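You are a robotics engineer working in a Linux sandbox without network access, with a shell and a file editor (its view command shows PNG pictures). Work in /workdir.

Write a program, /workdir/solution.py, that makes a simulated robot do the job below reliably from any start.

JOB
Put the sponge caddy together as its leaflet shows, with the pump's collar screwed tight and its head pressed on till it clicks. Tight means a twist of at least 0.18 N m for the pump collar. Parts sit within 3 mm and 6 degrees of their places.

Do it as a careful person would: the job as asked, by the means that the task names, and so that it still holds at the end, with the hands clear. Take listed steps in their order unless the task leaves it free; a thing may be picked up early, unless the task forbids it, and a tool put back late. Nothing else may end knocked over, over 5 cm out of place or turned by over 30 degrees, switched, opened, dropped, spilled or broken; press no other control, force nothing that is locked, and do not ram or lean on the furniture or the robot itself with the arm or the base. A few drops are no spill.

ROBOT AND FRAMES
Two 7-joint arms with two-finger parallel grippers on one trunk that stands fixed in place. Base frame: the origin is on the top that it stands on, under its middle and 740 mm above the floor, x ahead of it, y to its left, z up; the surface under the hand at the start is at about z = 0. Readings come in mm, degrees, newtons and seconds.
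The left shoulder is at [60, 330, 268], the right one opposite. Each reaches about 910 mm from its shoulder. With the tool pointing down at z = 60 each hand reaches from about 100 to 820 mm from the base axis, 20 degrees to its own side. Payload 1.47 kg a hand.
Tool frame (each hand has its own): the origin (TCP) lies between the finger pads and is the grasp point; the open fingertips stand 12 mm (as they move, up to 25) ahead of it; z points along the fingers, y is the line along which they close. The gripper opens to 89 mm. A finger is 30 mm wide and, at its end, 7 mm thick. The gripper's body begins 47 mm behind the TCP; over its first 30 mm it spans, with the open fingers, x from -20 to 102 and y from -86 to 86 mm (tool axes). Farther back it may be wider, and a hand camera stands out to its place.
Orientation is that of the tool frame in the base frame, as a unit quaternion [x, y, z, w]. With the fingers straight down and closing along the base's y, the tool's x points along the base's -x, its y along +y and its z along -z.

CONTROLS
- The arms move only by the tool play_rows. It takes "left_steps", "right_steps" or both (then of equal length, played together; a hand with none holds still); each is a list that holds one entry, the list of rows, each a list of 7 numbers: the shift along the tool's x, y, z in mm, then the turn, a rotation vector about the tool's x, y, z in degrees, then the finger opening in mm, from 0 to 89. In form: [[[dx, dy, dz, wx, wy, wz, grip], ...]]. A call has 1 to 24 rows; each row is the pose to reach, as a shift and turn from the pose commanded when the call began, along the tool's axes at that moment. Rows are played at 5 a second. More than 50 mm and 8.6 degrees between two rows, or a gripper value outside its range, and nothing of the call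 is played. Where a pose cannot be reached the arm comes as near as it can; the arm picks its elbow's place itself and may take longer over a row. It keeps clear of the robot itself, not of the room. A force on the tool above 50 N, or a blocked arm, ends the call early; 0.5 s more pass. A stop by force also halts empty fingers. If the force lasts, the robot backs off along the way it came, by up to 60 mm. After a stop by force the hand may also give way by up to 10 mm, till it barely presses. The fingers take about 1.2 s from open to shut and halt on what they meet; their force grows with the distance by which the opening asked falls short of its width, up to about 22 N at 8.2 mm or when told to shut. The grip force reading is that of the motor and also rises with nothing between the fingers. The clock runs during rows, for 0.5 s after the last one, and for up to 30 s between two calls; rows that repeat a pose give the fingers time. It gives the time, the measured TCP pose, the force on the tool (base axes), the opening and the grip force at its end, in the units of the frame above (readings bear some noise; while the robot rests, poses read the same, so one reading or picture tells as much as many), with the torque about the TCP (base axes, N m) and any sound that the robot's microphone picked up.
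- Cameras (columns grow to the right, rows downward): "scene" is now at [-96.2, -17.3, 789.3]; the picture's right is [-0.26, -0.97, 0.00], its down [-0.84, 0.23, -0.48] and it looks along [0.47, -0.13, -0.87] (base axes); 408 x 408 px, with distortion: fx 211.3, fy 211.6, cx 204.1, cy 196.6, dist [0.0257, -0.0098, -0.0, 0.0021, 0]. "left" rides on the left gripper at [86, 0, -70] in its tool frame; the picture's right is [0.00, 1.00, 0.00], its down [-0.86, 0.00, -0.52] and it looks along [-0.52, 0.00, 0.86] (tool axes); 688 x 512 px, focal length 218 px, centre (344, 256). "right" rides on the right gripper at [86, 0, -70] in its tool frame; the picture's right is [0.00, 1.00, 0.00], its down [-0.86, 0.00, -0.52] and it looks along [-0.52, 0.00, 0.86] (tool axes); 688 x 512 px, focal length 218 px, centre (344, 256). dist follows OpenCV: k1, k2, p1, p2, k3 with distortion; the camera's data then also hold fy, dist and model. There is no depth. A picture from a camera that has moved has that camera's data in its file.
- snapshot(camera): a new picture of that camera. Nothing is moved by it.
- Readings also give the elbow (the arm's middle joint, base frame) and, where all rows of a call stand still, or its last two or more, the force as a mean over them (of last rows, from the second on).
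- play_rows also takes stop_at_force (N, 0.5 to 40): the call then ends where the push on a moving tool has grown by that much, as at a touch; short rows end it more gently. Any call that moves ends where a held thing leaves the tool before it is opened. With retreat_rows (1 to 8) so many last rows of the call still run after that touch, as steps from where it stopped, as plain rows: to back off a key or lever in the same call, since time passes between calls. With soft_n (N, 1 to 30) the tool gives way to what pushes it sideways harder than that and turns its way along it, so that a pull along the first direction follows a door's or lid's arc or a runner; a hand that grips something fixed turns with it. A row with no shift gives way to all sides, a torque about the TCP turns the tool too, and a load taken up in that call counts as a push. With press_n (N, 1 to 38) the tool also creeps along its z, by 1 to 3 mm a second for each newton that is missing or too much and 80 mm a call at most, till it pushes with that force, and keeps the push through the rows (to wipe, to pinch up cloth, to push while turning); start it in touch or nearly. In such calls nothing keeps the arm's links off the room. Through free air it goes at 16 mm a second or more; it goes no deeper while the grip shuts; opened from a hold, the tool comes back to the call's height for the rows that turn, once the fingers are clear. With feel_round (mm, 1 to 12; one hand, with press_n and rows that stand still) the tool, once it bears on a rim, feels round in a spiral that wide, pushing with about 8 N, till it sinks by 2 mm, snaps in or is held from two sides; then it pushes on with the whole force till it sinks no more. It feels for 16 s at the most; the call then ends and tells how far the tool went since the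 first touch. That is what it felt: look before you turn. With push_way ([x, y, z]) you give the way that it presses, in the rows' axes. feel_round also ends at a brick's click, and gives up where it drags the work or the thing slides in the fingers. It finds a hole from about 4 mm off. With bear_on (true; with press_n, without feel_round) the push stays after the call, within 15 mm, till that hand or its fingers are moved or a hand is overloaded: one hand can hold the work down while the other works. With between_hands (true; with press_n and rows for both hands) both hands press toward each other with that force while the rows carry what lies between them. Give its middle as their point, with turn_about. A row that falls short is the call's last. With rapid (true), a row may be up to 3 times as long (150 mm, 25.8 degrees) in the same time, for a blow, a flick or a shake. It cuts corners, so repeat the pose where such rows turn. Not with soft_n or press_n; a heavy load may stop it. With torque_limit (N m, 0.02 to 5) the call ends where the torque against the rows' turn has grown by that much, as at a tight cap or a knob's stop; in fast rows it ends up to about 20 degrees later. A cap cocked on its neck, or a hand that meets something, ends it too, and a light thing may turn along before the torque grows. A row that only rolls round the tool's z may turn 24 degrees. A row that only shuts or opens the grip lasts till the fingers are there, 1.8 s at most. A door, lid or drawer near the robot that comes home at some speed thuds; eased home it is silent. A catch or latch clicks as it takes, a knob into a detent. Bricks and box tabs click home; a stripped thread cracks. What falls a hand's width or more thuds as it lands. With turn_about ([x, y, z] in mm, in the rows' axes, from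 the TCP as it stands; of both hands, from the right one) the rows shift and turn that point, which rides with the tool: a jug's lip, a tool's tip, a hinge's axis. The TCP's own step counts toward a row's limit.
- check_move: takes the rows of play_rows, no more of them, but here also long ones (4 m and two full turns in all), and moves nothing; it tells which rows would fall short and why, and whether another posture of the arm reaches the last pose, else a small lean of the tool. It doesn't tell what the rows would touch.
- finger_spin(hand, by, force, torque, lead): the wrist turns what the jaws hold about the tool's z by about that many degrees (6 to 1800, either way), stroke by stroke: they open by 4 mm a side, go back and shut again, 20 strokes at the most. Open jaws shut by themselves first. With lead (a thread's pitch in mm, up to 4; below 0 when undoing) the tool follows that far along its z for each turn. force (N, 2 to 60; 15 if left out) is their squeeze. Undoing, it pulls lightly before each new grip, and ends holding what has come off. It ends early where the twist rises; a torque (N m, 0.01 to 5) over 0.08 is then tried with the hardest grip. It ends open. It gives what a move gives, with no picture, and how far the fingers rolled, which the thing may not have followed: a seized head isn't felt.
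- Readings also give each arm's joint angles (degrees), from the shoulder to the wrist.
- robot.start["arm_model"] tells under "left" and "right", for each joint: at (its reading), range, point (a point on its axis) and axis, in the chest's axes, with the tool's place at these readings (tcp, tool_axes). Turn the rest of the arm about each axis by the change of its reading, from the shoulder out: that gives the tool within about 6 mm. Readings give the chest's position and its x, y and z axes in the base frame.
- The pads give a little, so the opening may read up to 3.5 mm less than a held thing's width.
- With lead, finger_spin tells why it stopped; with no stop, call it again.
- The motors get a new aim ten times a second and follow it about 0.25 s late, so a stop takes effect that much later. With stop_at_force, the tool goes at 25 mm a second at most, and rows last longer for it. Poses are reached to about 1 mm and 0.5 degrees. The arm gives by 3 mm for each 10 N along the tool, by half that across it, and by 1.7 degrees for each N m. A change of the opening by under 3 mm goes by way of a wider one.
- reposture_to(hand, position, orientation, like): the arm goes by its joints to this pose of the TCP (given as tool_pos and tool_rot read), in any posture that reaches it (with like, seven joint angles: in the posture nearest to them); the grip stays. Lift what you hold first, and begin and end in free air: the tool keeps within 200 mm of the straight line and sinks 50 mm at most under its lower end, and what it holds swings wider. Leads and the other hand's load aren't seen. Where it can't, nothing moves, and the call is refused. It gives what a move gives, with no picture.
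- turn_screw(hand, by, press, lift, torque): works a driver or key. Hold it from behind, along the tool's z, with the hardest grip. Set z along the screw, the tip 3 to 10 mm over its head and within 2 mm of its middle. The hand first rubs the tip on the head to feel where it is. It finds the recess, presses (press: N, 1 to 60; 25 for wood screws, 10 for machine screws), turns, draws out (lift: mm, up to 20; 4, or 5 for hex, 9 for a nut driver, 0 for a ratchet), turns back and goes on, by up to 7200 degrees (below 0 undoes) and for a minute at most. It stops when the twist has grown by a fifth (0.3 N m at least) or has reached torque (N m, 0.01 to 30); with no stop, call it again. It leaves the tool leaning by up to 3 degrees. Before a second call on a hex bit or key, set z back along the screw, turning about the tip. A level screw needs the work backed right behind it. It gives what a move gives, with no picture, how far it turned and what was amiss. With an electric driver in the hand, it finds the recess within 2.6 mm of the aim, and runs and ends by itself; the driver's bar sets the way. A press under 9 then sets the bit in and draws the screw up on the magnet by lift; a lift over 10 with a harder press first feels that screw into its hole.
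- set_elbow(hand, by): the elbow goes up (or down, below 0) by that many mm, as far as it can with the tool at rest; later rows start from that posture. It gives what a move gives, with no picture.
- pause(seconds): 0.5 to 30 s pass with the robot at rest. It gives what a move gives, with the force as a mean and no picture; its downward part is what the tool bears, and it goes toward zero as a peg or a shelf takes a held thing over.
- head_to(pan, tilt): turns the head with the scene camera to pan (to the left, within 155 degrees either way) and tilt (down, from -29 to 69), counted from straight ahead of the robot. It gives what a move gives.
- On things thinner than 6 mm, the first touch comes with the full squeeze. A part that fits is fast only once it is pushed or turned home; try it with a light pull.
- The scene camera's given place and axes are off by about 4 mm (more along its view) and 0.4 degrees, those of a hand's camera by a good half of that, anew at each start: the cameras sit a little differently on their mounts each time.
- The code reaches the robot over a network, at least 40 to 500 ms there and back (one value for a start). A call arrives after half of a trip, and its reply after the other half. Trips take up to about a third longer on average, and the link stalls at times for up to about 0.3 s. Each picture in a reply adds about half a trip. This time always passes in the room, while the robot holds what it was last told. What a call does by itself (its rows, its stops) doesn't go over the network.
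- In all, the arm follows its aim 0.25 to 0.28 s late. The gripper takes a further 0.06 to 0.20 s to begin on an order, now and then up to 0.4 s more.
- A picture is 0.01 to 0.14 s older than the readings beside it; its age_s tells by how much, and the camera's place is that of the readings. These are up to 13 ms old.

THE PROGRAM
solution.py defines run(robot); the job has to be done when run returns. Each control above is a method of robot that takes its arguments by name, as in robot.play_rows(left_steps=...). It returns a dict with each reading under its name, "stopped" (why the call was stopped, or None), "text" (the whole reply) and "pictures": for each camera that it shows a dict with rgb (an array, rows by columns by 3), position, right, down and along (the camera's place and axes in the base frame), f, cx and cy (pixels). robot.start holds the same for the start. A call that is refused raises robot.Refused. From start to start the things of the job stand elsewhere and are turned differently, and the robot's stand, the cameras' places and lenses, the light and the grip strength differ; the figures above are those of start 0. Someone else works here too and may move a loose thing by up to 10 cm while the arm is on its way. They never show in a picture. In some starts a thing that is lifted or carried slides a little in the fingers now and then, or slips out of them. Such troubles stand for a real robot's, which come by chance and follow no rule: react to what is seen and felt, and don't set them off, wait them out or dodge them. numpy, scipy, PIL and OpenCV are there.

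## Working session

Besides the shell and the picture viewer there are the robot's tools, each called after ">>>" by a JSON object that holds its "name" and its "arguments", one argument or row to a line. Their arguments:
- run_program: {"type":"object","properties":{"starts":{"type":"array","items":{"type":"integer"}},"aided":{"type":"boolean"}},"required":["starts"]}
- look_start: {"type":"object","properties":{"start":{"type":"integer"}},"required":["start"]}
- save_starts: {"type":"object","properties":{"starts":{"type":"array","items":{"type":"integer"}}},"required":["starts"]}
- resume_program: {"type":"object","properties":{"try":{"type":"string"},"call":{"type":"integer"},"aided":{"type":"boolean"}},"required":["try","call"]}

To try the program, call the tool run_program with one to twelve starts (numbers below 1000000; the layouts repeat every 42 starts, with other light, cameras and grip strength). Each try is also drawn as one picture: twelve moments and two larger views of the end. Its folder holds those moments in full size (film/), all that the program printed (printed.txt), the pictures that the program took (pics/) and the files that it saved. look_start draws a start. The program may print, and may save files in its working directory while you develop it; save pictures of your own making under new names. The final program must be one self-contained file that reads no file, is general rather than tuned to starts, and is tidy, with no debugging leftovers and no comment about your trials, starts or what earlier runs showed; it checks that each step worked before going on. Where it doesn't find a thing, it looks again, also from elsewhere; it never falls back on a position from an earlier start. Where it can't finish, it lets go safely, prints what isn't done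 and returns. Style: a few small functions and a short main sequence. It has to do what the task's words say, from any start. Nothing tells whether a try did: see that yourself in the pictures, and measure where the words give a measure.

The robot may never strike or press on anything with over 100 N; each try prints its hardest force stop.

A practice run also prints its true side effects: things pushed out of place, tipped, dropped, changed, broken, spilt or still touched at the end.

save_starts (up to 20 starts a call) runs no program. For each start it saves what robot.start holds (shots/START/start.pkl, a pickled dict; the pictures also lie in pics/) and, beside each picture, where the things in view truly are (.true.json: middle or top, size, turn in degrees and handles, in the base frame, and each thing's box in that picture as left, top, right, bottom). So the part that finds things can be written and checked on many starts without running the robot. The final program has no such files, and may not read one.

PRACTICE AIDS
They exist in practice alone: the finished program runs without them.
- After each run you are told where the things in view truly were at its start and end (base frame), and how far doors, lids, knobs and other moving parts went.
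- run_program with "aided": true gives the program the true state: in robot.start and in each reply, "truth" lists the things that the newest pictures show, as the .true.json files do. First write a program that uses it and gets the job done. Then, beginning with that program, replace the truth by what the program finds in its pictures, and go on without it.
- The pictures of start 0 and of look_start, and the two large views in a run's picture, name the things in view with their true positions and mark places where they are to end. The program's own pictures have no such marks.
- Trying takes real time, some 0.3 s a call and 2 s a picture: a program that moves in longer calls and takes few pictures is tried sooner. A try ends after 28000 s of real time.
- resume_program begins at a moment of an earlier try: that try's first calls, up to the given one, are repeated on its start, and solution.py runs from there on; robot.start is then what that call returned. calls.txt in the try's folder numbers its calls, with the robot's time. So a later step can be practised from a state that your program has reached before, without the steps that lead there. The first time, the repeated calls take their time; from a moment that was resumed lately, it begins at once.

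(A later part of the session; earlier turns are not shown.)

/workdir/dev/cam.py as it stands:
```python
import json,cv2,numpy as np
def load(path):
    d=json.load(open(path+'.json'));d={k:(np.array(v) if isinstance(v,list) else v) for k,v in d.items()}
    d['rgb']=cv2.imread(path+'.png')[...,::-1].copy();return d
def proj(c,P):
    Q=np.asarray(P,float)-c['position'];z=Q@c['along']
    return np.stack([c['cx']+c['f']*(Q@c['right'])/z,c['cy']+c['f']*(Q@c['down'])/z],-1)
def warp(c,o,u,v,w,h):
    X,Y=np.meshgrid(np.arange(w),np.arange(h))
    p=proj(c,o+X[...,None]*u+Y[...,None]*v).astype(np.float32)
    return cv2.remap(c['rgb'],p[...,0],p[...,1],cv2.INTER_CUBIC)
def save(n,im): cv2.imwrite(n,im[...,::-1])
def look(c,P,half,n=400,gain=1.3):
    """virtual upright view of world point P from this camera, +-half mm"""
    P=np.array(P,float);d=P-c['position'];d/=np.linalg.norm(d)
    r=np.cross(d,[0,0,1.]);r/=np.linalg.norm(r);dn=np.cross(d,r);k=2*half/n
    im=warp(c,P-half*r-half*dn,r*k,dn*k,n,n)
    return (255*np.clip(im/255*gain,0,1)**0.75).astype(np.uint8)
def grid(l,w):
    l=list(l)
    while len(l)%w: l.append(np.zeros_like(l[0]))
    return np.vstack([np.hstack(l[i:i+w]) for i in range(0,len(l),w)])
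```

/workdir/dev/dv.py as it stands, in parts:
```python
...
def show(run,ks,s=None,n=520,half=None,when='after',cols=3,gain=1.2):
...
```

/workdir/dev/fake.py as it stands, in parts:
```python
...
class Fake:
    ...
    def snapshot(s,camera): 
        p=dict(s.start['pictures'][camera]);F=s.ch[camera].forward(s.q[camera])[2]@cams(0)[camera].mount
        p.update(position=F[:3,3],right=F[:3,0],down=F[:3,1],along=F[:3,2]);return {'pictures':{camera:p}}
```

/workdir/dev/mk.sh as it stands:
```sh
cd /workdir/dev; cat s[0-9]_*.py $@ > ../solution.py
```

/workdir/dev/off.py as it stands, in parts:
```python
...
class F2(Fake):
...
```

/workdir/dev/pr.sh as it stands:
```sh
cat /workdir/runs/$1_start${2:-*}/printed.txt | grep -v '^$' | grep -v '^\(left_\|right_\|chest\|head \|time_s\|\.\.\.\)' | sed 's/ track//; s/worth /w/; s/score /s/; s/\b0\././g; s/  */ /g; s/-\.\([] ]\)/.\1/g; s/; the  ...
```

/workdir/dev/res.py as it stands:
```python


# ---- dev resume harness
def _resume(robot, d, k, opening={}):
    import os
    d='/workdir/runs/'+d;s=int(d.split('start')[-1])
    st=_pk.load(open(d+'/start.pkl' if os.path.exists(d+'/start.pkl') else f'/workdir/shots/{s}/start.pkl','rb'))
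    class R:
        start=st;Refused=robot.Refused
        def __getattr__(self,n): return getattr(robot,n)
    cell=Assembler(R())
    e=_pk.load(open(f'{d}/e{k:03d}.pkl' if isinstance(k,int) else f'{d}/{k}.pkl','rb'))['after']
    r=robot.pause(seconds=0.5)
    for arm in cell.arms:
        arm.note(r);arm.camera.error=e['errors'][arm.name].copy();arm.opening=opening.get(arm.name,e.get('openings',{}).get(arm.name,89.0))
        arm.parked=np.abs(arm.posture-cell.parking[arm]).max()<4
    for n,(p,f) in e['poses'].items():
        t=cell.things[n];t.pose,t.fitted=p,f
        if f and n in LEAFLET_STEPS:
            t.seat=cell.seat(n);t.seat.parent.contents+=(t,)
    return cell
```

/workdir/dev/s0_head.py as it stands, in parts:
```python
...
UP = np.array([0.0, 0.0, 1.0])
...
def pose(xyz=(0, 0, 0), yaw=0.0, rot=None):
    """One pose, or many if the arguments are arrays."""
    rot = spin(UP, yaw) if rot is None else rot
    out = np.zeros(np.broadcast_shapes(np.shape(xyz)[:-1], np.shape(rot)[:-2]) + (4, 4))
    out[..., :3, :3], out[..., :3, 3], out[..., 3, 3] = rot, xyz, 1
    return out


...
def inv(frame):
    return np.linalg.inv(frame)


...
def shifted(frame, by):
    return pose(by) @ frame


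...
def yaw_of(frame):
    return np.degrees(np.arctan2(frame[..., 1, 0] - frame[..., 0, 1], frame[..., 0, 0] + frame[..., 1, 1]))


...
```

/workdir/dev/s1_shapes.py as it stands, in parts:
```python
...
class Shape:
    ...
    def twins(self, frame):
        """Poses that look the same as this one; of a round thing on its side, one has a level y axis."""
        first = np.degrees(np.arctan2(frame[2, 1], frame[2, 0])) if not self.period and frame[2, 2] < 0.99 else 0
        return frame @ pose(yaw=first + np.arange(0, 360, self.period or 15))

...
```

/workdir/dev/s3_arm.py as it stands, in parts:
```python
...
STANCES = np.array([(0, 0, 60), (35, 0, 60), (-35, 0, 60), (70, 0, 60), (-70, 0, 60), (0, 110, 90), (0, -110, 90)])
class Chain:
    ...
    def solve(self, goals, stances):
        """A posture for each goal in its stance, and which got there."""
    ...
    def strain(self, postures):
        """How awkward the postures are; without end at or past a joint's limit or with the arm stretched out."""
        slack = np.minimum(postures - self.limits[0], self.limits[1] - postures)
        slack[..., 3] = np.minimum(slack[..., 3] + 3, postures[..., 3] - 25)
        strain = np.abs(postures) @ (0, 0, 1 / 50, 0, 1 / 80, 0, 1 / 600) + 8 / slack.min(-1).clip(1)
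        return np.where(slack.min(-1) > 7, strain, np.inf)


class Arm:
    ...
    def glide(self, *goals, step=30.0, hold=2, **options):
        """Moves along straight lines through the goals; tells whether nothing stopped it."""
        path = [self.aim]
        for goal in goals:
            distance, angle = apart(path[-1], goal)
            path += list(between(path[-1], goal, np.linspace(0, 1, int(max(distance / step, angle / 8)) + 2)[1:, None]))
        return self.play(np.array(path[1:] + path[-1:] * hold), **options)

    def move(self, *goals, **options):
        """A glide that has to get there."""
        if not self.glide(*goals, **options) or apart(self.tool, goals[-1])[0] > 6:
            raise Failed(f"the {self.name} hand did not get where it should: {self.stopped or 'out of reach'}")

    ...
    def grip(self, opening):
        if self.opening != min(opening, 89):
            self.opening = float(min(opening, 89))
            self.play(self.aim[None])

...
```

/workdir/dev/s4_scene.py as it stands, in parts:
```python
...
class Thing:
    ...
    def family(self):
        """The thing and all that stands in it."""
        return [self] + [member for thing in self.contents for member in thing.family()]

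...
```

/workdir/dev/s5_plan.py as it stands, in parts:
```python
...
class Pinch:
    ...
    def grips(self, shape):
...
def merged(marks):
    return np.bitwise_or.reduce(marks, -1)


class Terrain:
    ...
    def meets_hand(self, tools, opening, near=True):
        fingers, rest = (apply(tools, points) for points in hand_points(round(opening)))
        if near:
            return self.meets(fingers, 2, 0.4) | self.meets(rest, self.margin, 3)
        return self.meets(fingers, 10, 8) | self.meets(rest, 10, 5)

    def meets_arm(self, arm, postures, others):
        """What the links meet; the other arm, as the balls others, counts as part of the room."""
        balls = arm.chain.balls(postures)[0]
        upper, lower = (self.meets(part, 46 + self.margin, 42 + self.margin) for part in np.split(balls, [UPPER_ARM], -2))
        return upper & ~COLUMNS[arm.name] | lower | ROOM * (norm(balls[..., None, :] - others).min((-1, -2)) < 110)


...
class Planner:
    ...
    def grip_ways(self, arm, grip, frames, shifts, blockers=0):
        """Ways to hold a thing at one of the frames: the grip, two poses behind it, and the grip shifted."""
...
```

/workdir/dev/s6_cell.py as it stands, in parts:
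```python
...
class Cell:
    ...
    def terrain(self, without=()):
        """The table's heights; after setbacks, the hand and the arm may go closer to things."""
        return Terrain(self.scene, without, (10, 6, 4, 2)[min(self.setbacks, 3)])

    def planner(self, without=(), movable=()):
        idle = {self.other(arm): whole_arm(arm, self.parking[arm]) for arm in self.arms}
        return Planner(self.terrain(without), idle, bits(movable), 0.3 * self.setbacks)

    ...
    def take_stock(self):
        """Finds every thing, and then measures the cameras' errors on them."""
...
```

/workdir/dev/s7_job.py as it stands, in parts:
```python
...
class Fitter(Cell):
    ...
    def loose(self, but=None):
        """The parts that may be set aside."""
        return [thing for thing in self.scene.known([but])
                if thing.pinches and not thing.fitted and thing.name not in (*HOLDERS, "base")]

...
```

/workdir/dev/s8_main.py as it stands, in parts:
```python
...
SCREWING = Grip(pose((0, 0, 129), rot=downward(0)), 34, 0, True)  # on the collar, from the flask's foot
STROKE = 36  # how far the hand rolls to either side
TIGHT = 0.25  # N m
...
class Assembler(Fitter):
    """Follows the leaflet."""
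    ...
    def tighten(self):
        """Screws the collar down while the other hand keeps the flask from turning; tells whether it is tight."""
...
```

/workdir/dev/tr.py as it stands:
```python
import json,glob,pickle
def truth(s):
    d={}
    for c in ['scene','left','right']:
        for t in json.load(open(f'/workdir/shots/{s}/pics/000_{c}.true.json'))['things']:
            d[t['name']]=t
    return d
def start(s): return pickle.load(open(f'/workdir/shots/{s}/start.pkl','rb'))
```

```bash
cd /workdir/dev; cat > t24.py <<'EOF'
import sys
sys.argv=sys.argv[:1]+sys.argv[1:]
from off import *
s=int(sys.argv[1]);name=sys.argv[2]
f=F2(s);f.s=s;f.held={}
c=Assembler(f);c.take_stock();t=c.things[name]
pl=c.planner(t.family(),c.loose(t))
for g in t.grips[:int(sys.argv[3])]:
    for arm in c.arms:
        fr=t.shape.twins(t.pose);tools=(fr@g.tool)[:,None]
        lines=np.concatenate([tools,tools@pose([(0,0,-35),(0,0,-70)]),shifted(tools,[40*UP])],1)
        hand=merged(pl.terrain.meets_hand(lines,g.opening))
        p,th=arm.chain.solve(np.repeat(lines[:1,0],7,0),STANCES)
        w=pl.grip_ways(arm,g,fr,[40*UP])
        if arm.name=='right' or w: print(f'{g.cost:.1f} w{g.width}',tools[0,0,:3,2].round(2),tools[0,0,:2,0].round(1),arm.name,'hand',hand,'ways',len(w),w and round(w[0].cost,1),p[0].round(),th.astype(int),np.isfinite(arm.chain.strain(p)).astype(int),pl.terrain.meets_arm(arm,p,pl.idle[arm]))
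EOF
python3 t24.py 17 pan 14
```

```text
0.0 w14 [ 0.  0. -1.] [ 0.9 -0.3] right hand [0] ways 1 0.6 [-22. -13.   0. 171.   0.  21.  -3.] [1 1 1 1 1 1 1] [1 1 1 1 1 1 1] [0 0 0 0 1 0 0]
0.0 w14 [ 0.  0. -1.] [-0.9  0.3] right hand [0] ways 2 1.9 [-22. -13.   0. 171.   0.  21. 177.] [1 1 1 1 1 1 1] [0 1 0 1 1 0 0] [0 0 0 0 1 0 0]
0.5 w14 [ 0.24 -0.08 -0.97] [ 0.9 -0.3] right hand [1] ways 0 [] [ -16.  -16.    0. -177.   18.   -3.  -14.] [1 1 1 1 1 1 1] [0 1 1 1 1 0 0] [4 4 0 4 1 4 4]
0.5 w14 [ 0.24 -0.08 -0.97] [-0.9  0.3] right hand [1] ways 0 [] [ -16.  -16.    0. -177.   18.   -3.  165.] [1 1 1 1 1 1 1] [0 1 1 1 1 0 0] [4 4 0 4 1 4 4]
0.6 w14 [ 0.  0. -1.] [ 0.9 -0.3] right hand [0] ways 1 0.6 [-22. -14.   0. 171.   0.  23.  -3.] [1 1 1 1 1 1 1] [1 1 1 1 1 1 1] [0 0 0 0 1 0 0]
0.6 w14 [ 0.  0. -1.] [-0.9  0.3] right hand [0] ways 3 1.9 [-22. -14.   0. 171.   0.  23. 177.] [1 1 1 1 1 1 1] [0 1 1 1 1 0 0] [0 0 0 0 1 0 0]
1.0 w14 [ 0.47 -0.16 -0.87] [ 0.8 -0.3] right hand [1] ways 0 [] [ -26.    8.    0. -170.   -5.  -48.   -3.] [1 1 0 1 1 1 0] [0 1 0 1 1 0 0] [4 0 4 0 1 0 4]
1.0 w14 [ 0.47 -0.16 -0.87] [-0.8  0.3] right hand [5] ways 0 [] [ -26.    8.    0. -170.   -5.  -48.  177.] [1 1 0 1 1 1 0] [0 1 0 1 1 0 0] [4 0 4 0 1 0 4]
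1.1 w14 [ 0.24 -0.08 -0.97] [ 0.9 -0.3] right hand [0] ways 0 [] [ -19.  -19.    0. -176.   10.   -0.   -9.] [1 1 1 1 1 1 1] [0 0 0 1 1 0 0] [4 4 0 4 1 4 4]
1.1 w14 [ 0.24 -0.08 -0.97] [-0.9  0.3] right hand [0] ways 0 [] [ -19.  -19.    0. -176.   10.   -0.  170.] [1 1 1 1 1 1 1] [0 0 0 1 1 0 0] [4 4 0 4 1 4 4]
1.2 w14 [ 0.  0. -1.] [ 0.9 -0.3] right hand [0] ways 1 0.6 [-22. -15.   0. 171.   0.  23.  -3.] [1 1 1 1 1 1 1] [1 1 1 1 1 1 1] [0 0 0 0 1 0 0]
1.2 w14 [ 0.  0. -1.] [-0.9  0.3] right hand [0] ways 3 1.9 [-22. -15.   0. 171.   0.  23. 177.] [1 1 1 1 1 1 1] [0 1 1 1 1 0 0] [0 0 0 0 1 0 0]
1.5 w14 [ 0.67 -0.23 -0.71] [ 0.7 -0.2] right hand [1] ways 0 [] [ -27.   56.    0. -177.   -6. -104.   -7.] [1 1 0 1 1 1 1] [0 0 0 0 0 0 0] [5 4 4 4 5 4 4]
1.5 w14 [ 0.67 -0.23 -0.71] [-0.7  0.2] right hand [5] ways 0 [] [ -27.   57.    0. -177.   -6. -104.  173.] [1 1 0 1 1 1 1] [0 0 0 0 0 0 0] [5 4 4 4 5 4 4]
```

```bash
cd /workdir/dev; sed -n '135,261p' s1_shapes.py
```

```text
    @cached_property
    def skin(self):
        return thinned(np.argwhere(self.cells & ~self.core) + self.low - 0.5, 1.4)

    @cached_property
    def hull(self):
        """A few points that stand for the whole thing when it is checked against obstacles."""
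        return thinned(np.vstack([self.creases[0], self.skin]), np.clip(self.size.max() / 12, 6, 12))

    @cached_property
    def creases(self):
        """Points on the sharp edges and the edges' directions there."""
        points, ways = joined(crease for solid in self.solids for crease in solid.creases(self.step))
        first = np.where(np.abs(ways[:, 2:]) > 0.9, (1.0, 0, 0), unit(np.cross(ways, UP)))
        second = np.cross(ways, first)
        around = np.radians(np.arange(15, 360, 30))
        filled = sum(self.holds(points + 0.3 * (np.cos(a) * first + np.sin(a) * second)) * 1 for a in around)
        sharp = (filled > 0) & (filled < 12) & (filled != 6)
        return points[sharp], ways[sharp]

    @cached_property
    def rests(self):
        """The poses in which the thing can be on a table, upright first."""
        points = np.vstack([self.creases[0], self.skin])
        return [np.eye(4)] + [pose((0, 0, -min(points @ unit(up))), rot=aligning(UP, up)) for up in np.array(self.lies)]

    def edges(self, eye):
        """The edge points that can be seen from the eye (in the shape's frame), and their directions."""
        points, ways = joined([self.creases, *(line for solid in self.solids for line in solid.contours(eye, self.step))])
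        seen = ~self.hides(points, eye)
        return points[seen], ways[seen]

    def hides(self, points, eye):
        """Whether the shape lies between each point and the eye."""
        ways = unit(eye - points) + 1e-9
        cuts = np.sort([(self.low - points) / ways, (self.high - points) / ways], 0)
        near, far = np.maximum(cuts[0].max(1), 0.5), np.minimum(cuts[1].min(1), norm(eye - points))
        hidden = near < far
        if hidden.any():
            along = np.linspace(near[hidden], far[hidden], int((far - near).max()) + 2).T
            samples = points[hidden, None] + along[..., None] * ways[hidden, None]
            index = tuple(np.moveaxis((samples - self.low + 1).astype(int), -1, 0))
            deep = self.core[index].any(1)
            unsure = self.cells[index] & ~deep[:, None]
            unsure[unsure] = self.holds(samples[unsure])
            hidden[hidden] = deep | unsure.any(1)
        return hidden

    def sketch(self, direction):
        """How it looks from one of DIRECTIONS: points on edges, a step along them, inside and just outside."""
        if direction not in self.sketched:
            eye = self.middle + 300 * DIRECTIONS[direction]
            points, ways = self.edges(eye)
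            aside = 4 * unit(np.cross(ways, eye - points))
            beside = np.vstack([points + aside, points - aside])
            outside = beside[~self.hides(2 * beside - eye, eye)]
            self.sketched[direction] = np.vstack([some(points, EDGES), some(points + ways, EDGES),
                                                  some(self.filling, PATCHES), some(outside, PATCHES)], dtype="f4")
        return self.sketched[direction]


EDGES, PATCHES = 64, 28
SIDE, TOP = (1, 0, 0), (0, 0, -1)
DIRECTIONS = unit(Box((-1, 1), (-1, 1), (-1, 1)).skin(0.4))

BASE = Shape("cream", [
    Box((-113.6, 113.6), (-50.1, 51), (2.3, 7.6)),
    *[Box(x, (-50.1, 50.1), (7.6, 54)) for x in ((-48.9, -43.2), (43.2, 48.9))],
    *[Box(x, (-50.1, 36), (7.6, 26.5)) for x in ((-43.2, -39.1), (39.1, 43.2))],
    *[Box(x, y, (low, 54)) for x in ((-43.2, 19.3), (24.7, 43.2)) for y, low in (((36, 50.1), 7.6), ((-50.1, -36), 26.1))],
    Box((19.3, 24.7), (41.3, 50.1), (7.6, 54)), Box((19.3, 24.7), (-50.1, -41.3), (26.1, 54)),
    Box((19.3, 24.7), (36, 41.3), (7.6, 30)), Box((19.3, 24.7), (-41.3, -36), (26.1, 30)),
    *[Turned([(26.9, 7.6), (31, 7.6), (31, 35.8), (28.5, 35.8), (26.9, 34.3)], pose((x, 0, 0))) for x in (-81.5, 81.5)],
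    *[tube(x, 40.6, 4.8, 8.5, (7.6, 36)) for x in (-98, 98)]])
PAN = Shape("slate", [
    Box((-38.1, 38.1), (-28.7, 55), (0.7, 3.2)), Box((-35.1, 35.1), (52.7, 55), (3.2, 12.7)),
    *[Box(x, (-28.7, 55), (3.2, 12.7)) for x in ((-38.1, -35.1), (35.1, 38.1))], Box((-37.5, 37.5), (55, 56.5), (2.4, 10.9)),
    Box((-43.8, 43.8), (-32.6, -28.7), (0.7, 20.8)), Box((-6.7, 6.7), (-56, -32.6), (1.2, 18.8))],
    mark=(0, 12, 8), lies=[(0, -0.09, -1)])
GRID = Shape("steel slate", [Box((-42, 42), (-35, 35), (0, 3.7)), Box((-5.2, 5.2), (-11, 11), (3.7, 31.9))], 180,
             mark=(0, 0, 3), lies=[(0, -0.78, -0.63), (0.62, 0, -0.78)])
DIVIDER = Shape("teal", [Box((-2, 2), (-40, 40), (0, 50))], 180, lies=[SIDE])
FLASK = Shape("amber", [Turned([(0, 0), (24.5, 0), (26, 1.5), (26, 85.5), (22, 91.5), (13.5, 96.5), (13.5, 111.8),
                                (10.2, 111.8), (10.2, 90), (0, 90)])], 0, lies=[SIDE])
PUMP = Shape("white", [Turned([(0, 0), (2.5, 0), (2.5, 59), (4, 59), (7.9, 63), (7.9, 90), (13, 90), (13, 92.4), (7.9, 92.4),
                               (7.9, 109.4), (3.9, 109.4), (3.9, 131.7), (0, 131.7)])], 0,
             mark=(0, 0, 90), lies=[(1, 0, 0.11)])
COLLAR = Shape("black", [Turned([(14.4, 0), (17.5, 0), (17.5, 17.6), (16.8, 19), (8.5, 19), (8.5, 16.5), (14.4, 16.5)])], 0,
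               lies=[SIDE, TOP])
HEAD = Shape("black", [Turned([(3.9, 0), (11.4, 0), (11.4, 13.5), (13.2, 13.5), (13.2, 19.8), (0, 21), (0, 12), (3.9, 12)]),
                       rod((12, 0, 17), (40, 0, 17), 3.4)], mark=(0, 0, 12),
             lies=[(-0.25, 0.96, 0.16), (-0.25, -0.96, 0.16), TOP])
POT = Shape("teal", [Turned([(0, 0), (25.9, 0), (25.9, 47.8), (22.8, 47.8), (22.8, 4), (0, 4)])], 0, lies=[SIDE, TOP])
BRUSH = Shape("wood bristle", [Turned([(0, 0), (19.6, 0), (19, 25.5), (20.4, 25.5), (20.4, 36), (11, 44), (10.6, 50),
                                       (12.8, 56), (15.9, 61), (15.9, 73), (14.6, 76), (12, 78.2), (7, 79.6), (0, 80)])],
              0, lies=[(1, 0, -0.07)])
RAIL = Shape("teal steel", [*[rod((x, 0, 0), (x, 0, 120), 4) for x in (-98, 98)],
                            *[rod((x * 98, 0, 120), (x * 83, 0, 135), 4) for x in (-1, 1)],
                            rod((-83, 0, 135), (83, 0, 135), 4), rod((-30, 0, 135), (30, 0, 135), 7)], 180,
             mark=(0, 0, 135), lies=[(0, 1, 0.02)])
RAIL_BLOCK = Shape("wood", [Box((-120, 120), (-30, 30), (0, 34))], 180)
DIVIDER_BLOCK = Shape("wood", [Box((-24, 24), (-30, 30), (0, 22))], 180)
PUMP_STAND = Shape("wood", [Turned([(0, 0), (30, 0), (30, 8), (19.5, 10), (19.5, 100), (9, 100), (9, 8), (0, 8)])], 0)
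LEAFLET = Shape("white", [Box((-210, 210), (-2, 2), (0, 302))], lies=[(0, -0.49, 0.87)])
TRAY = Shape("red", [Box((-68, 68), (-50, 50), (0, 22))], 180)


def fingertip(opening):
    """How far the fingertips stand ahead of the grasp point."""
    return np.sqrt(55 ** 2 - (opening / 2 - 8.5) ** 2) - 29.7


def hand_boxes(opening):
    """The fingers, and the rest of the hand, as boxes in the tool frame."""
    half, tip = opening / 2, fingertip(opening)

    def pair(x, y, z):
        return [Box(x, y, z), Box(x, (-y[1], -y[0]), z)]

    return (pair((-15, 15), (half, half + 7), (tip - 39, tip))
            + pair((-10, 10), (half + 7, half + 13), (tip - 40, tip - 9))
            + pair((-16, 16), (half + 2, half + 24), (tip - 58, tip - 39)),
            pair((-16, 16), (max(half - 12, 0), half + 42), (-90, tip - 56))
            + [Box((-22, 22), (-45, 45), (-77, -47)), Box((-40, 40), (-55, 55), (-130, -62))])


CAMERA_BOX = Box((40, 116), (-23, 23), (-115, -55))
```

```bash
cd /workdir; bash dev/pr.sh 029 100 150 | sed -n '/===== grid/,/===== flask/p'
```

```text
===== grid
checkpoint 3 call 92
plan grid right grip .0 cost 1.3 (0, [-20, -2, 0, 159, 0, 23, -109], 0) (0, [23, 1, 0, 148, 0, 31, -145], 0)
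[26] grid w1.00 [.74] s0.74 [-.1 .5 . ] [ . . -.1] 
gripped grid 11.7 [ .2 -.2 -.1]
the grid slipped out of the fingers; trying again
[27]search grid .55 [[.1, .0, 1.0], [403.8, -185.0, 25.5]]
[28] grid w1.11 [.25 .28 .31] s0.39 [1.4 1. 2.1] [-4. -1.6 -.1] UNSEEN
[29]search grid .49 [[.0, -.0, 1.0], [406.1, -181.4, 50.4]]
[30] grid w9.50 [.32 .25 .23] s0.48 [ .3 -.1 .5] [-.3 -.7 . ] 
plan grid right grip .0 cost 1.3 (1, [23, -2, 0, 146, 2, 37, -147], 0) (0, [23, 1, 0, 148, 0, 31, -145], 0)
[31] grid w1.00 [.43 .42 .32] s0.31 [-.2 -.4 .1] [ . -.3 -.2] UNSEEN
the grid is no longer where it was; trying again
[32]search grid .63 [[.0, .6, -.8], [406.9, -318.2, 29.2]]
[33] grid w1.95 [.49 .39 .36] s0.60 [ . .3 . ] [. . .4] 
set aside grid
plan grid table left grip 6.0 cost 7.4 (22, [59, 54, 0, 74, 21, 35, -49], 0) (22, [75, 38, 0, 105, 19, 17, -33], 0)
[34] grid w1.00 [.34 .37 .33] s0.51 [-2.4 -7.5 . ] [. -.1 2.5] 
the grid could not be taken to its seat from where it lay; trying again
set aside grid
plan grid table left grip 6.0 cost 7.4 (22, [60, 55, 0, 73, 19, 35, -45], 0) (22, [72, 40, 0, 98, 32, 31, -74], 0)
[35] grid w1.00 [.46 .35 .32] s0.45 [. .1 . ] [. . .1] 
gripped grid 70.2 [.3 .4 . ]
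[36] grid w0.73 [.39 .36 .44] s0.46 [-9.9 1.9 -5.2] [-.5 9.1 -.1] 
stopped before entry [ .9 -1.3 12.2] [.3 .6 1.4]
[37] grid w0.61 [.5 .36 .42] s0.44 [ .3 -.2 -.1] [.1 .3 .1] 
stopped before entry [ .6 -.4 12.7] [.6 .1 .2]
[38] grid w0.56 [.54 .47] s0.42 [-.2 .2 .4] [-.1 . . ] 
[39] grid w0.67 [.45 .52 .44] s0.53 [-.9 -.4 1.1] [.8 .8 1.2] 
insert grid [-1.3 .8 -4.7] [-.9 1.1 3.7] False 
[40] grid w1.00 [.22 .18 .19] s0.24 [ .3 -.9 . ] [ . . -.2] UNSEEN
the grid did not stay where it was set down; trying again
[41]search grid .61 [[-.0, -.0, 1.0], [249.8, -240.7, .0]]
[42] grid w2.00 [.68] s0.59 [ .5 -.2 . ] [. . .3] 
plan grid left grip .0 cost 1.5 (0, [72, 39, 0, 95, 0, 46, 102], 0) (0, [56, 39, 0, 90, 0, 51, -135], 0)
[43] grid w1.00 [.73] s0.67 [-.2 -.6 . ] [. . -.2] 
gripped grid 12.4 [ .9 -.4 .4]
the grid slipped out of the fingers; trying again
[44]search grid .66 [[-.0, -.0, 1.0], [247.4, -238.8, -.0]]
[45] grid w2.00 [.74] s0.71 [-.1 . . ] [. . .7] 
plan grid left grip .0 cost .9 (0, [72, 39, 0, 96, 0, 46, -79], 0) (0, [56, 39, 0, 90, 0, 51, -135], 0)
[46] grid w1.00 [.75] s0.66 [ .3 -.1 . ] [. . .] 
gripped grid 12.0 [ .8 .3 -.8]
[47] base w0.59 [.63] s0.73 [ .2 -.4 . ] [. . .] 
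[48] grid w0.89 [.71] s0.47 [. -.4 -.2] [ .3 .2 -.1] 
[49] base w0.67 [.6] s0.70 [ .1 . . ] [. . .] 
[50] grid w0.84 [.74] s0.53 [-.2 .1 .1] [-.1 -.1 . ] 
insert grid [.6 .6 .2] [ .3 1.2 -.1] True 
[51] base w0.88 [.66] s0.72 [-.1 . . ] [. . .] 
[52] grid w0.72 [.58] s0.61 [ . -.7 1. ] [ .1 -.5 -.1] 
===== divider
checkpoint 4 call 211
plan divider right grip .6 cost 1.6 (0, [-14, 16, 0, 126, 0, 38, 17], 0) (0, [20, -6, 0, 149, 0, 37, -148], 0)
[53] divider w0.81 [.75] s0.66 [-.3 -.1 . ] [ .1 -.1 .4] 
gripped divider 4.2 [ . -.2 .1]
[54] base w0.86 [.72] s0.71 [ . .7 . ] [. . -.1] 
[55] divider w0.59 [.69] s0.71 [.2 . . ] [-.1 .1 .1] 
[56] base w0.83 [.69] s0.67 [. .1 . ] [. . .] 
[57] divider w0.58 [.69] s0.69 [-.1 .1 . ] [-.1 -.1 .1] 
insert divider [-.5 -.2 6.1] [.5 .7 . ] True 
felt [ .4 -1.1 6. ] [.6 1. 3.4] None
insert divider [-.6 -.3 6.2] [-.5 .7 1.2] True 
felt [-6.3 -1.7 5.8] [-.6 1. 7.2] None
insert divider [-.3 -.1 5.9] [ 2.5 -1.1 .5] True 
[58] base w0.83 [.28 .55] s0.75 [-5. -2.6 . ] [. -.1 -1.2] 
[59] divider w0.80 [.71] s0.73 [. . -.1] [ . . .6] 
===== flask
```

```bash
cd /workdir/dev; python3 -c "
from dv import *
show(29,[27,30,31,33,36,40],100,n=430,half=140)"
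```

```text
(no output)
```

View /workdir/dev/a.png

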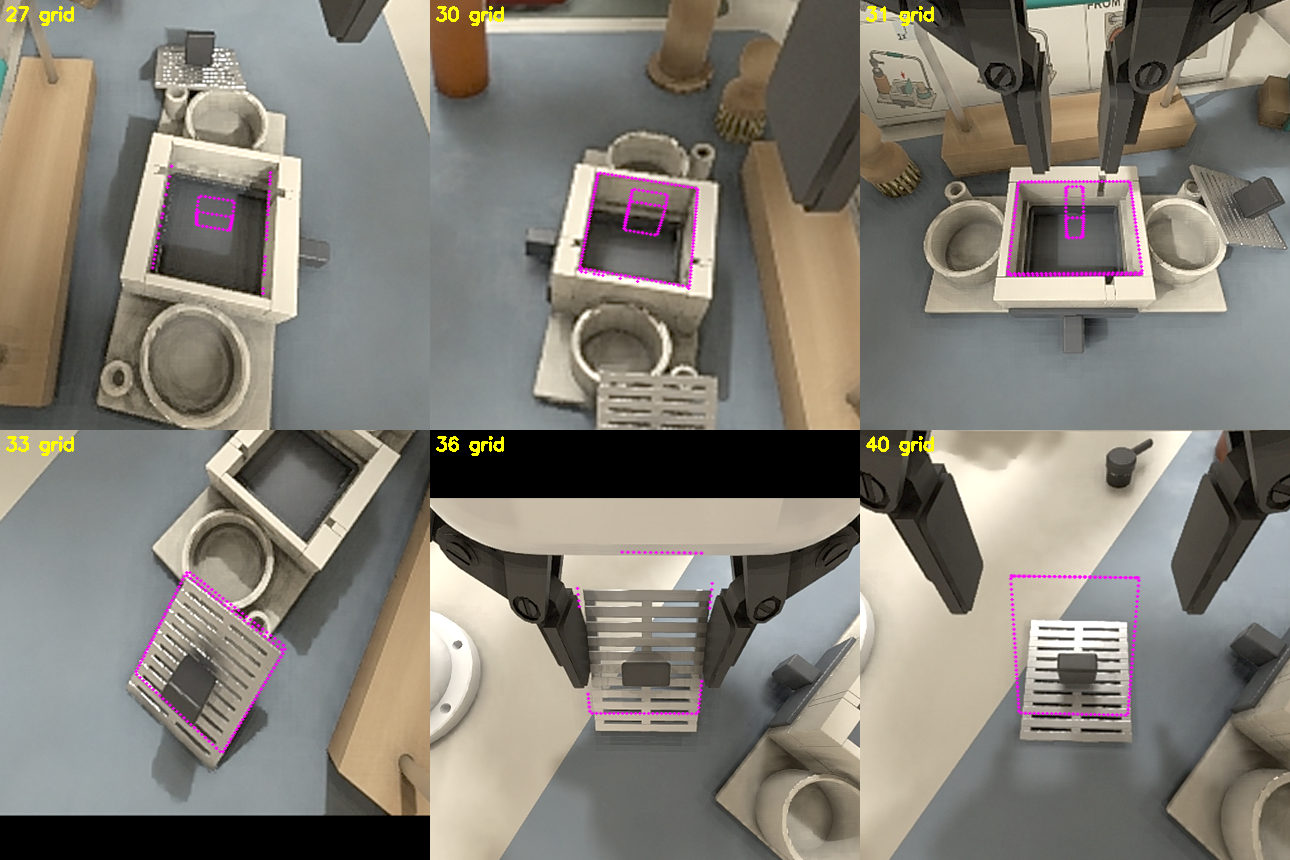

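```bash
cd /workdir/dev; cat s2_vision.py; cat ed.py
```

```text
# ---------------------------------------------------------------- pictures

FLAT = np.array([1, 1, 0.01, 0.01, 0.01, 1])  # how a thing that stands on the table can move
RAISED = np.array([1, 1, 0.4, 0.6, 0.6, 1])  # and one that stands in or on another
PAINTS = {  # warmth, greenness and brightness against the table top, each as (middle, spread)
    "cream": ((0.0, 0.06), (0.01, 0.03), (-0.2, 0.7)), "white": ((-0.03, 0.06), (0.0, 0.03), (0.0, 0.45)),
    "mat": ((-0.35, 0.06), (-0.01, 0.025), (-0.5, 0.5)), "slate": ((-0.33, 0.08), (-0.02, 0.03), (-1.3, 0.4)),
    "black": ((-0.3, 0.14), (-0.02, 0.04), (-1.7, 0.45)), "steel": ((-0.1, 0.08), (-0.01, 0.03), (-0.5, 0.5)),
    "wood": ((0.32, 0.08), (0.03, 0.03), (-0.7, 0.6)), "bristle": ((0.25, 0.12), (0.11, 0.05), (-1.2, 0.5)),
    "amber": ((0.95, 0.25), (0.0, 0.09), (-1.1, 0.6)), "teal": ((-1.0, 0.3), (0.43, 0.14), (-1.2, 0.9)),
    "red": ((0.95, 0.3), (-0.45, 0.2), (-1.1, 0.6))}


def shades(rgb):
    red, green, blue = np.moveaxis(np.log(rgb + np.float32(6)), -1, 0)
    return np.stack([red - blue, green - (red + blue) / 2, (red + green + blue) / 3], -1)


def blurred(image, sigma):
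    return cv2.GaussianBlur(image, (0, 0), sigma) if sigma else image


def stated_pose(picture):
    return pose(picture["position"], rot=tidy(np.column_stack([picture["right"], picture["down"], picture["along"]])))


class Camera:
    """A hand camera: its stated place on the tool, the measured error of that place, and its colour cast."""

    def __init__(self, picture, tool):
        self.mount = inv(tool) @ stated_pose(picture)
        self.error = np.zeros(6)
        seen = shades(picture["rgb"][:420:4, ::4]).reshape(-1, 3)
        self.table_shade = np.median(seen[seen[:, 2] > np.percentile(seen[:, 2], 60)], 0)

    def takes_in(self, tools, points):
        """What share of the points is in the picture and clear of the hand, at each pose of the tool."""
        across, down, depth = np.moveaxis(apply(inv(tools @ self.mount), points), -1, 0)
        lowest = np.minimum(0.05 * depth + 0.6 * np.abs(across), 0.7 * depth)
        return np.mean((np.abs(across) < 1.45 * depth) & (down > -1.1 * depth) & (down < lowest), -1)


class View:
    """One picture of a hand camera."""

    def __init__(self, picture, camera, opening):
        self.camera, self.stated, self.opening = camera, stated_pose(picture), opening
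        self.focal, self.centre = float(picture["f"]), np.float32([picture["cx"], picture["cy"]]) - 0.5
        self.tool = self.stated @ inv(camera.mount)
        self.rgb = np.asarray(picture["rgb"], np.uint8)
        self.size = self.rgb.shape[1::-1]
        self.kept = {}

    @property
    def frame(self):
        return self.stated @ pose(self.camera.error[:3], rot=rotation(self.camera.error[3:]))

    @property
    def eye(self):
        return self.frame[:3, 3]

    def pixels(self, local):
        return local[..., :2] * (self.focal / np.maximum(local[..., 2:], 1)) + self.centre

    def project(self, points):
        return self.pixels(apply(inv(self.frame), points))

    def spots(self, local):
        """The flat index of the pixel that shows each point (camera frame); outside ones fall on the border."""
        pixels = (self.pixels(local) + 0.5).astype(np.int32)
        return pixels[..., 1].clip(0, self.size[1] - 1) * self.size[0] + pixels[..., 0].clip(0, self.size[0] - 1)

    def shows(self, points, cover):
        local = apply(inv(self.frame), points)
        return (local[..., 2] > 10) & (local[..., 2] < cover.take(self.spots(local)))

    def read(self, image, pixels):
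        flat = pixels.reshape(len(pixels), -1, 2).astype(np.float32)
        out = cv2.remap(image, flat, None, cv2.INTER_CUBIC, borderMode=cv2.BORDER_REPLICATE)
        return out.reshape(pixels.shape[:-1] + image.shape[2:])

    @cached_property
    def smooth(self):
        return blurred(self.rgb.astype(np.float32), 0.6)

    @cached_property
    def own_cover(self):
        """How far the camera can see in each pixel before it meets its own hand or the picture's border."""
        depth = np.pad(np.full(np.subtract(self.size, 6)[::-1], 9999, np.float32), 3)
        for box in sum(hand_boxes(self.opening), [])[::-1]:
            local = apply(inv(self.frame) @ self.tool, box.skin(10))
            outline = cv2.convexHull(self.pixels(local[local[:, 2] > 5]).astype(np.int32))
            depth = np.minimum(depth, cv2.fillConvexPoly(np.full_like(depth, 9999), outline, local[:, 2].mean()))
        return cv2.erode(depth, np.ones((3, 3)))

    def cover(self, things):
        """The same with these things in the way as well."""
        depth = np.full(self.size[::-1], 9999, np.float32)
        for thing in things:
            local = apply((inv(self.frame) @ thing.pose).astype("f4"), thing.shape.skin.astype("f4"))
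            local = local[local[:, 2] > 10]
            np.minimum.at(depth.reshape(-1), self.spots(local), local[:, 2] + np.float32(5))
        return np.minimum(cv2.erode(depth, np.ones((3, 3))), self.own_cover)

    def likeness(self, paints):
        """How well each pixel's colour fits one of the paints, from 0 to 1."""
        if paints not in self.kept:
            shade = shades(self.smooth) - self.camera.table_shade
            shade[..., 0] += 0.16 * shade[..., 2]  # shadows are warmer
            misfit = np.min([np.square((shade - model[0]) / model[1]).sum(-1)
                             for model in (np.float32(PAINTS[paint]).T for paint in paints)], 0)
            self.kept[paints] = 1 / (1 + np.square(misfit / 4))
        return self.kept[paints]

    def grain(self, blur):
        """The edge at each pixel as a complex number: its clearness, at twice its direction's angle."""
        if blur not in self.kept:
            image = np.log(self.smooth + 15)
            across, down = (cv2.Sobel(image, cv2.CV_32F, *order) / 8 for order in ((1, 0), (0, 1)))
            edge = np.square(down - 1j * across).sum(-1)
            edge /= np.abs(edge) + 0.004
            self.kept[blur] = (1 + blur / 4) * (blurred(edge.real.copy(), blur) + 1j * blurred(edge.imag.copy(), blur))
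        return self.kept[blur]


def rate(shape, frames, looks, slack=0.0):
    """How well the looks, each a view with its cover, bear out the shape at each pose, from 0 to 1.

    Edges count if they are within about slack mm. Also gives how many views' worth of the shape were seen."""
    total, worth = np.zeros(len(frames)), np.zeros(len(frames))
    for view, cover in looks:
        placed = (inv(view.frame) @ frames).astype("f4")
        middles = apply(placed, shape.middle)[:, 0]
        margins = 0.3 * norm(shape.size) * view.focal / norm(middles)[:, None]
        inside = np.flatnonzero(np.all(np.abs(view.pixels(middles) - view.centre) < view.centre + margins, 1))
        for chosen in np.array_split(inside, len(inside) // 2000 + 1) if len(inside) else ():
            toward = -(middles[chosen, None] @ placed[chosen, :3, :3])[:, 0]
            directions, which = np.unique(np.argmax(toward @ DIRECTIONS.T, 1), return_inverse=True)
            local = apply(placed[chosen], np.array([shape.sketch(direction) for direction in directions])[which])
            blur = min(round(slack * view.focal / np.median(norm(middles[inside]))), 4)
            score, share = rate_sketches(view, cover, local, shape.paints, blur)
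            total[chosen] += share * score
            worth[chosen] += share
    return total / (worth + 0.1 * np.sqrt(len(looks))), worth


def rate_sketches(view, cover, local, paints, blur):
    spots = view.spots(local)
    seen = (local[..., 2] > 10) & (local[..., 2] < cover.take(spots))

    def mean(values, part):
        return np.sum(values * seen[:, part], 1) / (seen[:, part].sum(1) + 1)

    edges, inside, outside = slice(0, EDGES), slice(-2 * PATCHES, -PATCHES), slice(-PATCHES, None)
    along = (view.pixels(local[:, EDGES:2 * EDGES]) - view.pixels(local[:, edges])).view(np.complex64)[..., 0]
    agreement = (view.grain(blur).take(spots[:, edges]) * along.conj() / (along + 1e-6)).real
    likeness = view.likeness(paints).take(spots[:, inside.start:])
    colour = mean(likeness[:, :PATCHES], inside) - 0.5 * mean(likeness[:, PATCHES:], outside)
    return 0.65 * mean(agreement, edges) + 0.35 * colour, seen[:, edges].mean(1)


def improve(shape, frames, looks, spread, basis=None):
    """The best pose near any of these, and its rating. Spread: how far to try along and about the axes of basis."""
    for scale in (1, 0.7, 0.5, 0.3, 0.2, 0.1):
        steps = CHANCE.normal(size=(len(frames), max(30, 300 // len(frames)), 6)) * spread * scale
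        steps[:, 0] = 0
        tried = nudged(frames[:, None], steps, pose(apply(frames, shape.middle)) if basis is None else basis)
        scores = rate(shape, tried.reshape(-1, 4, 4), looks, 0.5 * scale * min(*spread[:2], 6))[0].reshape(len(frames), -1)
        best = np.argsort(-scores.max(1))[:max(1, len(frames) * 2 // 3)]
        frames = tried[best, scores[best].argmax(1)]
    scores = rate(shape, frames, looks)[0]
    return frames[scores.argmax()], scores.max()


def polish(shape, frame, looks):
    """The best pose on the table within a good part of the shape's size from this one, and its rating."""
    level = pose(apply(frame, shape.middle)[0], yaw_of(frame))
    reach = np.abs(inv(level) @ frame)[:3, :3] @ shape.size / 5
    for scale in (1, 0.5, 0.2):
        frame, score = improve(shape, frame[None], looks, scale * FLAT * (*reach, 0, 0, 8), level)
    return frame, score


def support(shape, frame, looks):
    """How well the looks bear out all the edges that they should show of the shape at this pose, from 0 to 1."""
    total, count = 0, 20
    for view, cover in looks:
        points, ways = visible_edges(shape, frame, view, cover)
        points, ahead = view.project(apply(frame, points)), view.project(apply(frame, points + ways))
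        along, (columns, rows) = (ahead - points) @ (1, 1j), (points + 0.5).astype(int).T
        total += np.sum(view.grain(0)[rows, columns] * along.conj() / (along + 1e-6)).real
        count += len(points)
    return total / count


def visible_edges(shape, frame, view, cover):
    points, ways = shape.edges(apply(inv(frame), view.eye)[0])
    seen = view.shows(apply(frame, points), cover)
    return points[seen], ways[seen]


def likely_spots(shape, height, looks, area, free):
    """The free points at this height over the area where the views show the shape's first paint among edges."""
    radius = np.clip(np.sort(shape.size)[1] / 2, 15, 35)
    points = lattice(*area, [height])
    total, worth = 0, 0.5
    for view, cover in looks:
        blur = radius * view.focal / max(view.eye[2] - height, 100)
        image = (0.3 + blurred(view.likeness(shape.paints[:1]), blur / 3)) * blurred(np.abs(view.grain(0)), blur)
        seen = view.shows(points, cover)
        total, worth = total + seen * np.sqrt(image.take(view.spots(apply(inv(view.frame), points)))), worth + seen
    merit = (free(points) * total / worth).reshape(len(area[0]), -1)
    peaks = np.flatnonzero(merit == ndimage.maximum_filter(merit, int(radius / 2.5)))
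    peaks = peaks[np.argsort(-merit.take(peaks))[:round(110 / np.sqrt(shape.size.max()))]]
    around = span(15 + 0.6 * radius, 3.2 + radius / 12)
    return (points[peaks, None] + lattice(around, around, [0])).reshape(-1, 3)


def guesses(shape, rest, looks, area, free):
    """The most promising poses in which the shape lies on the table like this, on ground that is free."""
    mark = apply(rest, shape.mark)[0]
    period = shape.period if abs(rest[2, 2]) > 0.99 else 360
    yaws = np.arange(0, period or 1, np.clip(1500 / shape.size.max(), 7.5, 20))
    spots = likely_spots(shape, mark[2], looks, area, free)
    frames = (pose(spots[:, None], yaws) @ shifted(rest, -mark)).reshape(-1, 4, 4)
    frames = frames[free(apply(frames, some(shape.filling, 30))).mean(1) > 0.9]
    frames = frames[np.argsort(-rate(shape, frames, looks, 2 + shape.size.max() / 60)[0])[:600]]
    return frames[np.sort(np.unique(np.round(frames[:, :2] / (0.4, 0.4, 0.4, 15)), axis=0, return_index=True)[1])[:24]]


def edge_offsets(view, points, normals, reach):
    """How far along its normal (pixels) the best picture edge lies from each point, and how clear it is."""
    steps = span(reach + 1, 0.25)
    line = view.project(points)[:, None] + steps[:, None] * normals[:, None]
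    aside = 0.8 * normals[:, None, ::-1] * (1, -1)
    colours = sum(view.read(view.smooth, line + k * aside) for k in (-1, 0, 1)) / 3
    slope = norm(colours[:, 4:] - colours[:, :-4])
    clear = np.tanh(slope / (0.12 * (colours.mean((1, 2))[:, None] + 25)))
    steps = steps[3:-3]
    peak = (slope[:, 1:-1] >= slope[:, :-2]) & (slope[:, 1:-1] > slope[:, 2:])
    merit = peak * clear[:, 1:-1] * np.exp(-0.5 * (steps / (0.7 * reach)) ** 2)
    best, rows = merit.argmax(1), np.arange(len(points))
    before, at, after = (slope[rows, best + k] for k in range(3))
    fraction = np.clip(0.5 * (before - after) / np.minimum(before - 2 * at + after, -1e-6), -0.5, 0.5)
    return steps[best] + 0.25 * fraction, (merit[rows, best] > 0) * clear[rows, best + 1]


def pixel_slopes(view, points, normals, basis):
    """How many pixels each point moves along its normal per step along and about the axes of basis."""
    local = apply(inv(view.frame), points)
    slope = np.column_stack([normals, -np.sum(normals * local[:, :2], 1) / local[:, 2]]) * view.focal / local[:, 2:]
    slope = slope @ view.frame[:3, :3].T @ basis[:3, :3]
    return np.hstack([slope, np.radians(np.cross(apply(inv(basis), points), slope))])


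MAT = np.array([355.0, 610.0])


def find_mat(views):
    """The pose of the work mat's middle, its x axis pointing away from the robot."""
    best = pose((400, 0, 0))
    for reach, step, turns in ((700, 8, span(88, 4)), (420, 2.5, span(3, 0.4))):
        floor, found = lattice(span(reach, step), span(reach, step), [0]), []
        for frame in best @ pose(yaw=turns):
            points, evidence = apply(frame, floor), 0
            for view in views:
                mat, table = (view.likeness((paint,)).take(view.spots(apply(inv(view.frame), points)))
                              for paint in ("mat", "cream"))
                evidence = evidence + view.shows(points, view.own_cover) * (mat - 0.5 * table - 0.1)
            sums = cv2.blur(evidence.reshape(len(span(reach, step)), -1), tuple(np.int32(MAT[::-1] / step) | 1),
                            borderType=cv2.BORDER_CONSTANT)
            found.append((sums.max(), frame @ pose(floor[sums.argmax()])))
        score, best = max(found, key=lambda entry: entry[0])
    if score < 0.1:
        raise Failed("the work mat was not found")
    return best
def sub(f,a,b,n=1):
    f='/workdir/dev/'+f;s=open(f).read(); assert a in s,(f,a); open(f,'w').write(s.replace(a,b,n))
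def cut(f,a,b,new):
    """replace from the start of a up to the start of b (or the end)"""
    f='/workdir/dev/'+f;s=open(f).read();i=s.index(a);j=s.index(b,i) if b else len(s);open(f,'w').write(s[:i]+new+s[j:])
```

```bash
cd /workdir/dev
grep checkpoint ../runs/029_start102/printed.txt | head -9; cat > p7.py <<'EOF'

def _screw(arm):
    middle = arm.tool
    def truth():
        t={x['name']:x for x in (lambda r: r['things'] if isinstance(r,dict) else r)(arm.robot.snapshot(camera=arm.name)['truth'])}
        return [(n[5:],{k:v for k,v in t[n].items() if k in('centre','middle','yaw','turn','turn_deg')}) for n in('pump collar','soap flask') if n in t]
    for i in range(17):
        arm.move(middle @ pose(yaw=-STROKE))
        idle = arm.torque[2]
        if i>8: print('   before',truth())
        arm.grip(SCREWING.width - 5)
        if not arm.glide(middle @ pose((0, 0, 1.5), STROKE), torque_limit=TIGHT):
            print("  stop", arm.torque, arm.force, round(yaw_of(inv(middle) @ arm.tool)))
            arm.glide(arm.tool @ pose(yaw=4), hold=3)
        twist = arm.torque[2] - idle
        print("  stroke", round(twist, 2), (inv(middle) @ arm.tool)[:3, 3].round(1), round(yaw_of(inv(middle) @ arm.tool)), arm.force, arm.width, arm.heard)
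        arm.grip(SCREWING.opening)
        print('   after',truth())
        if abs(twist) > 0.4: break
    raise SystemExit
Assembler.screw=staticmethod(_screw)
def run(robot):
    cell=_resume(robot,'029_start102','step8')
    try: cell.tighten()
    except SystemExit: pass
    print('\n'*3+'.'*1500)
EOF
bash mk.sh rec.py res.py p7.py; python3 -c "
import json;print(json.load(open('/workdir/shots/0/pics/000_left.true.json'))['things'][0])"
```

```text
checkpoint 1 call 58
checkpoint 2 call 58
checkpoint 3 call 84
checkpoint 4 call 104
checkpoint 5 call 129
checkpoint 6 call 147
checkpoint 7 call 167
checkpoint 8 call 189
checkpoint 9 call 301
{'name': 'caddy base', 'centre': [260.0, -127.0, 27.0], 'size': [228.0, 102.0, 54.0], 'yaw': 177.0, 'tilt': 0, 'foot_top_z': [0.0, 54.0], 'box': [195, 0, 297, 124]}
```

>>> {"name": "resume_program", "arguments": {
  "try": "029_start102",
  "call": 189,
  "aided": true
}}

```text
start 102: the program ran to its end; ended at 530 s after 116 calls; force stops 0; side effects: none; picture: runs/030_start102/film.png
truly, at the start (base frame, mm): caddy base middle [352.0, -124.0, 27.0], turned -103.0 degrees; drip pan middle [233.0, -372.0, 11.0], turned 130.0 degrees; drain grid middle [372.0, -363.0, 16.0], turned -88.0 degrees; sponge divider middle [466.0, -365.0, 30.0], turned -88.0 degrees; soap flask middle [415.0, 163.0, 56.0], turned -47.0 degrees; pump unit middle [480.0, 46.0, 76.0], turned -89.0 degrees; brush pot middle [196.0, 14.0, 24.0], turned -165.0 degrees; knob brush middle [204.0, -233.0, 40.0], turned -106.0 degrees; rail bow middle [474.0, -160.0, 75.0], turned -90.0 degrees; pump collar middle [270.0, 63.0, 10.0], turned 44.0 degrees; pump head middle [211.0, -162.0, 11.0], turned 13.0 degrees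; turned pump stand middle [480.0, 46.0, 50.0], turned -89.0 degrees; slotted block middle [466.0, -365.0, 11.0], turned -88.0 degrees; leaflet middle [629.0, -141.0, 133.0], turned -91.0 degrees; long drilled block middle [475.0, -160.0, 17.0], turned -90.0 degrees
truly, at the end (base frame, mm): caddy base middle [353.0, -125.0, 27.0], turned -104.0 degrees; drip pan middle [331.0, -119.0, 19.0], turned -103.0 degrees; drain grid middle [352.0, -125.0, 42.0], turned 76.0 degrees; sponge divider middle [348.0, -146.0, 55.0], turned 76.0 degrees; soap flask middle [371.0, -46.0, 64.0], turned -46.0 degrees; pump unit middle [371.0, -47.0, 96.0], turned -85.0 degrees; brush pot middle [196.0, 14.0, 24.0], turned -165.0 degrees; knob brush middle [204.0, -233.0, 40.0], turned -106.0 degrees; rail bow middle [474.0, -160.0, 75.0], turned -90.0 degrees; pump collar middle [371.0, -46.0, 116.0], turned 18.0 degrees; pump head middle [211.0, -162.0, 11.0], turned 13.0 degrees; turned pump stand middle [480.0, 46.0, 50.0], turned -89.0 degrees; long drilled block middle [475.0, -160.0, 17.0], turned -90.0 degrees; leaflet middle [629.0, -141.0, 133.0], turned -91.0 degrees; scrap tray middle [255.0, 250.0, 11.0], turned 0.0 degrees; slotted block middle [466.0, -366.0, 11.0], turned -88.0 degrees
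17.0], 'yaw': 20.0}), ('flask', {'centre': [371.0, -47.0, 64.0], 'yaw': -45.0})]
  stroke 0.13 [-1.  -0.5  2.1] 36 [-0.1 -3.6  2.8] 35.2 
   after [('collar', {'centre': [370.0, -47.0, 117.0], 'yaw': 20.0}), ('flask', {'centre': [371.0, -47.0, 64.0], 'yaw': -45.0})]
   before [('collar', {'centre': [370.0, -47.0, 117.0], 'yaw': 20.0}), ('flask', {'centre': [371.0, -47.0, 64.0], 'yaw': -45.0})]
  stop [ 0.01  0.   -0.06] [-0.9  0.5 -0.1] -14
  stroke 0.22 [ 0.2 -0.1  0.2] -11 [-1.9 -0.7 -0.2] 35.2 
   after [('collar', {'centre': [370.0, -46.0, 117.0], 'yaw': 19.0}), ('flask', {'centre': [370.0, -46.0, 64.0], 'yaw': -46.0})]
   before [('collar', {'centre': [370.0, -46.0, 117.0], 'yaw': 19.0}), ('flask', {'centre': [370.0, -46.0, 64.0], 'yaw': -46.0})]
  stop [ 0.   -0.02 -0.07] [ 0.8  0.3 -0.2] -16
  stroke 0.3 [ 1.1 -0.8 -0.1] -12 [-0.7 -2.1  0.8] 34.7 
   after [('collar', {'centre': [370.0, -46.0, 117.0], 'yaw': 18.0}), ('flask', {'centre': [371.0, -46.0, 64.0], 'yaw': -47.0})]



.........................................................................................................................................................................................................................................................................................................................................................................................................................................................................................................................................................................................................................................................................................................................................................................................................................................................................................................................................................................................................................................................................................................................................................................................................................................................................................................................................................................................................................................................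...................................................................................................
```

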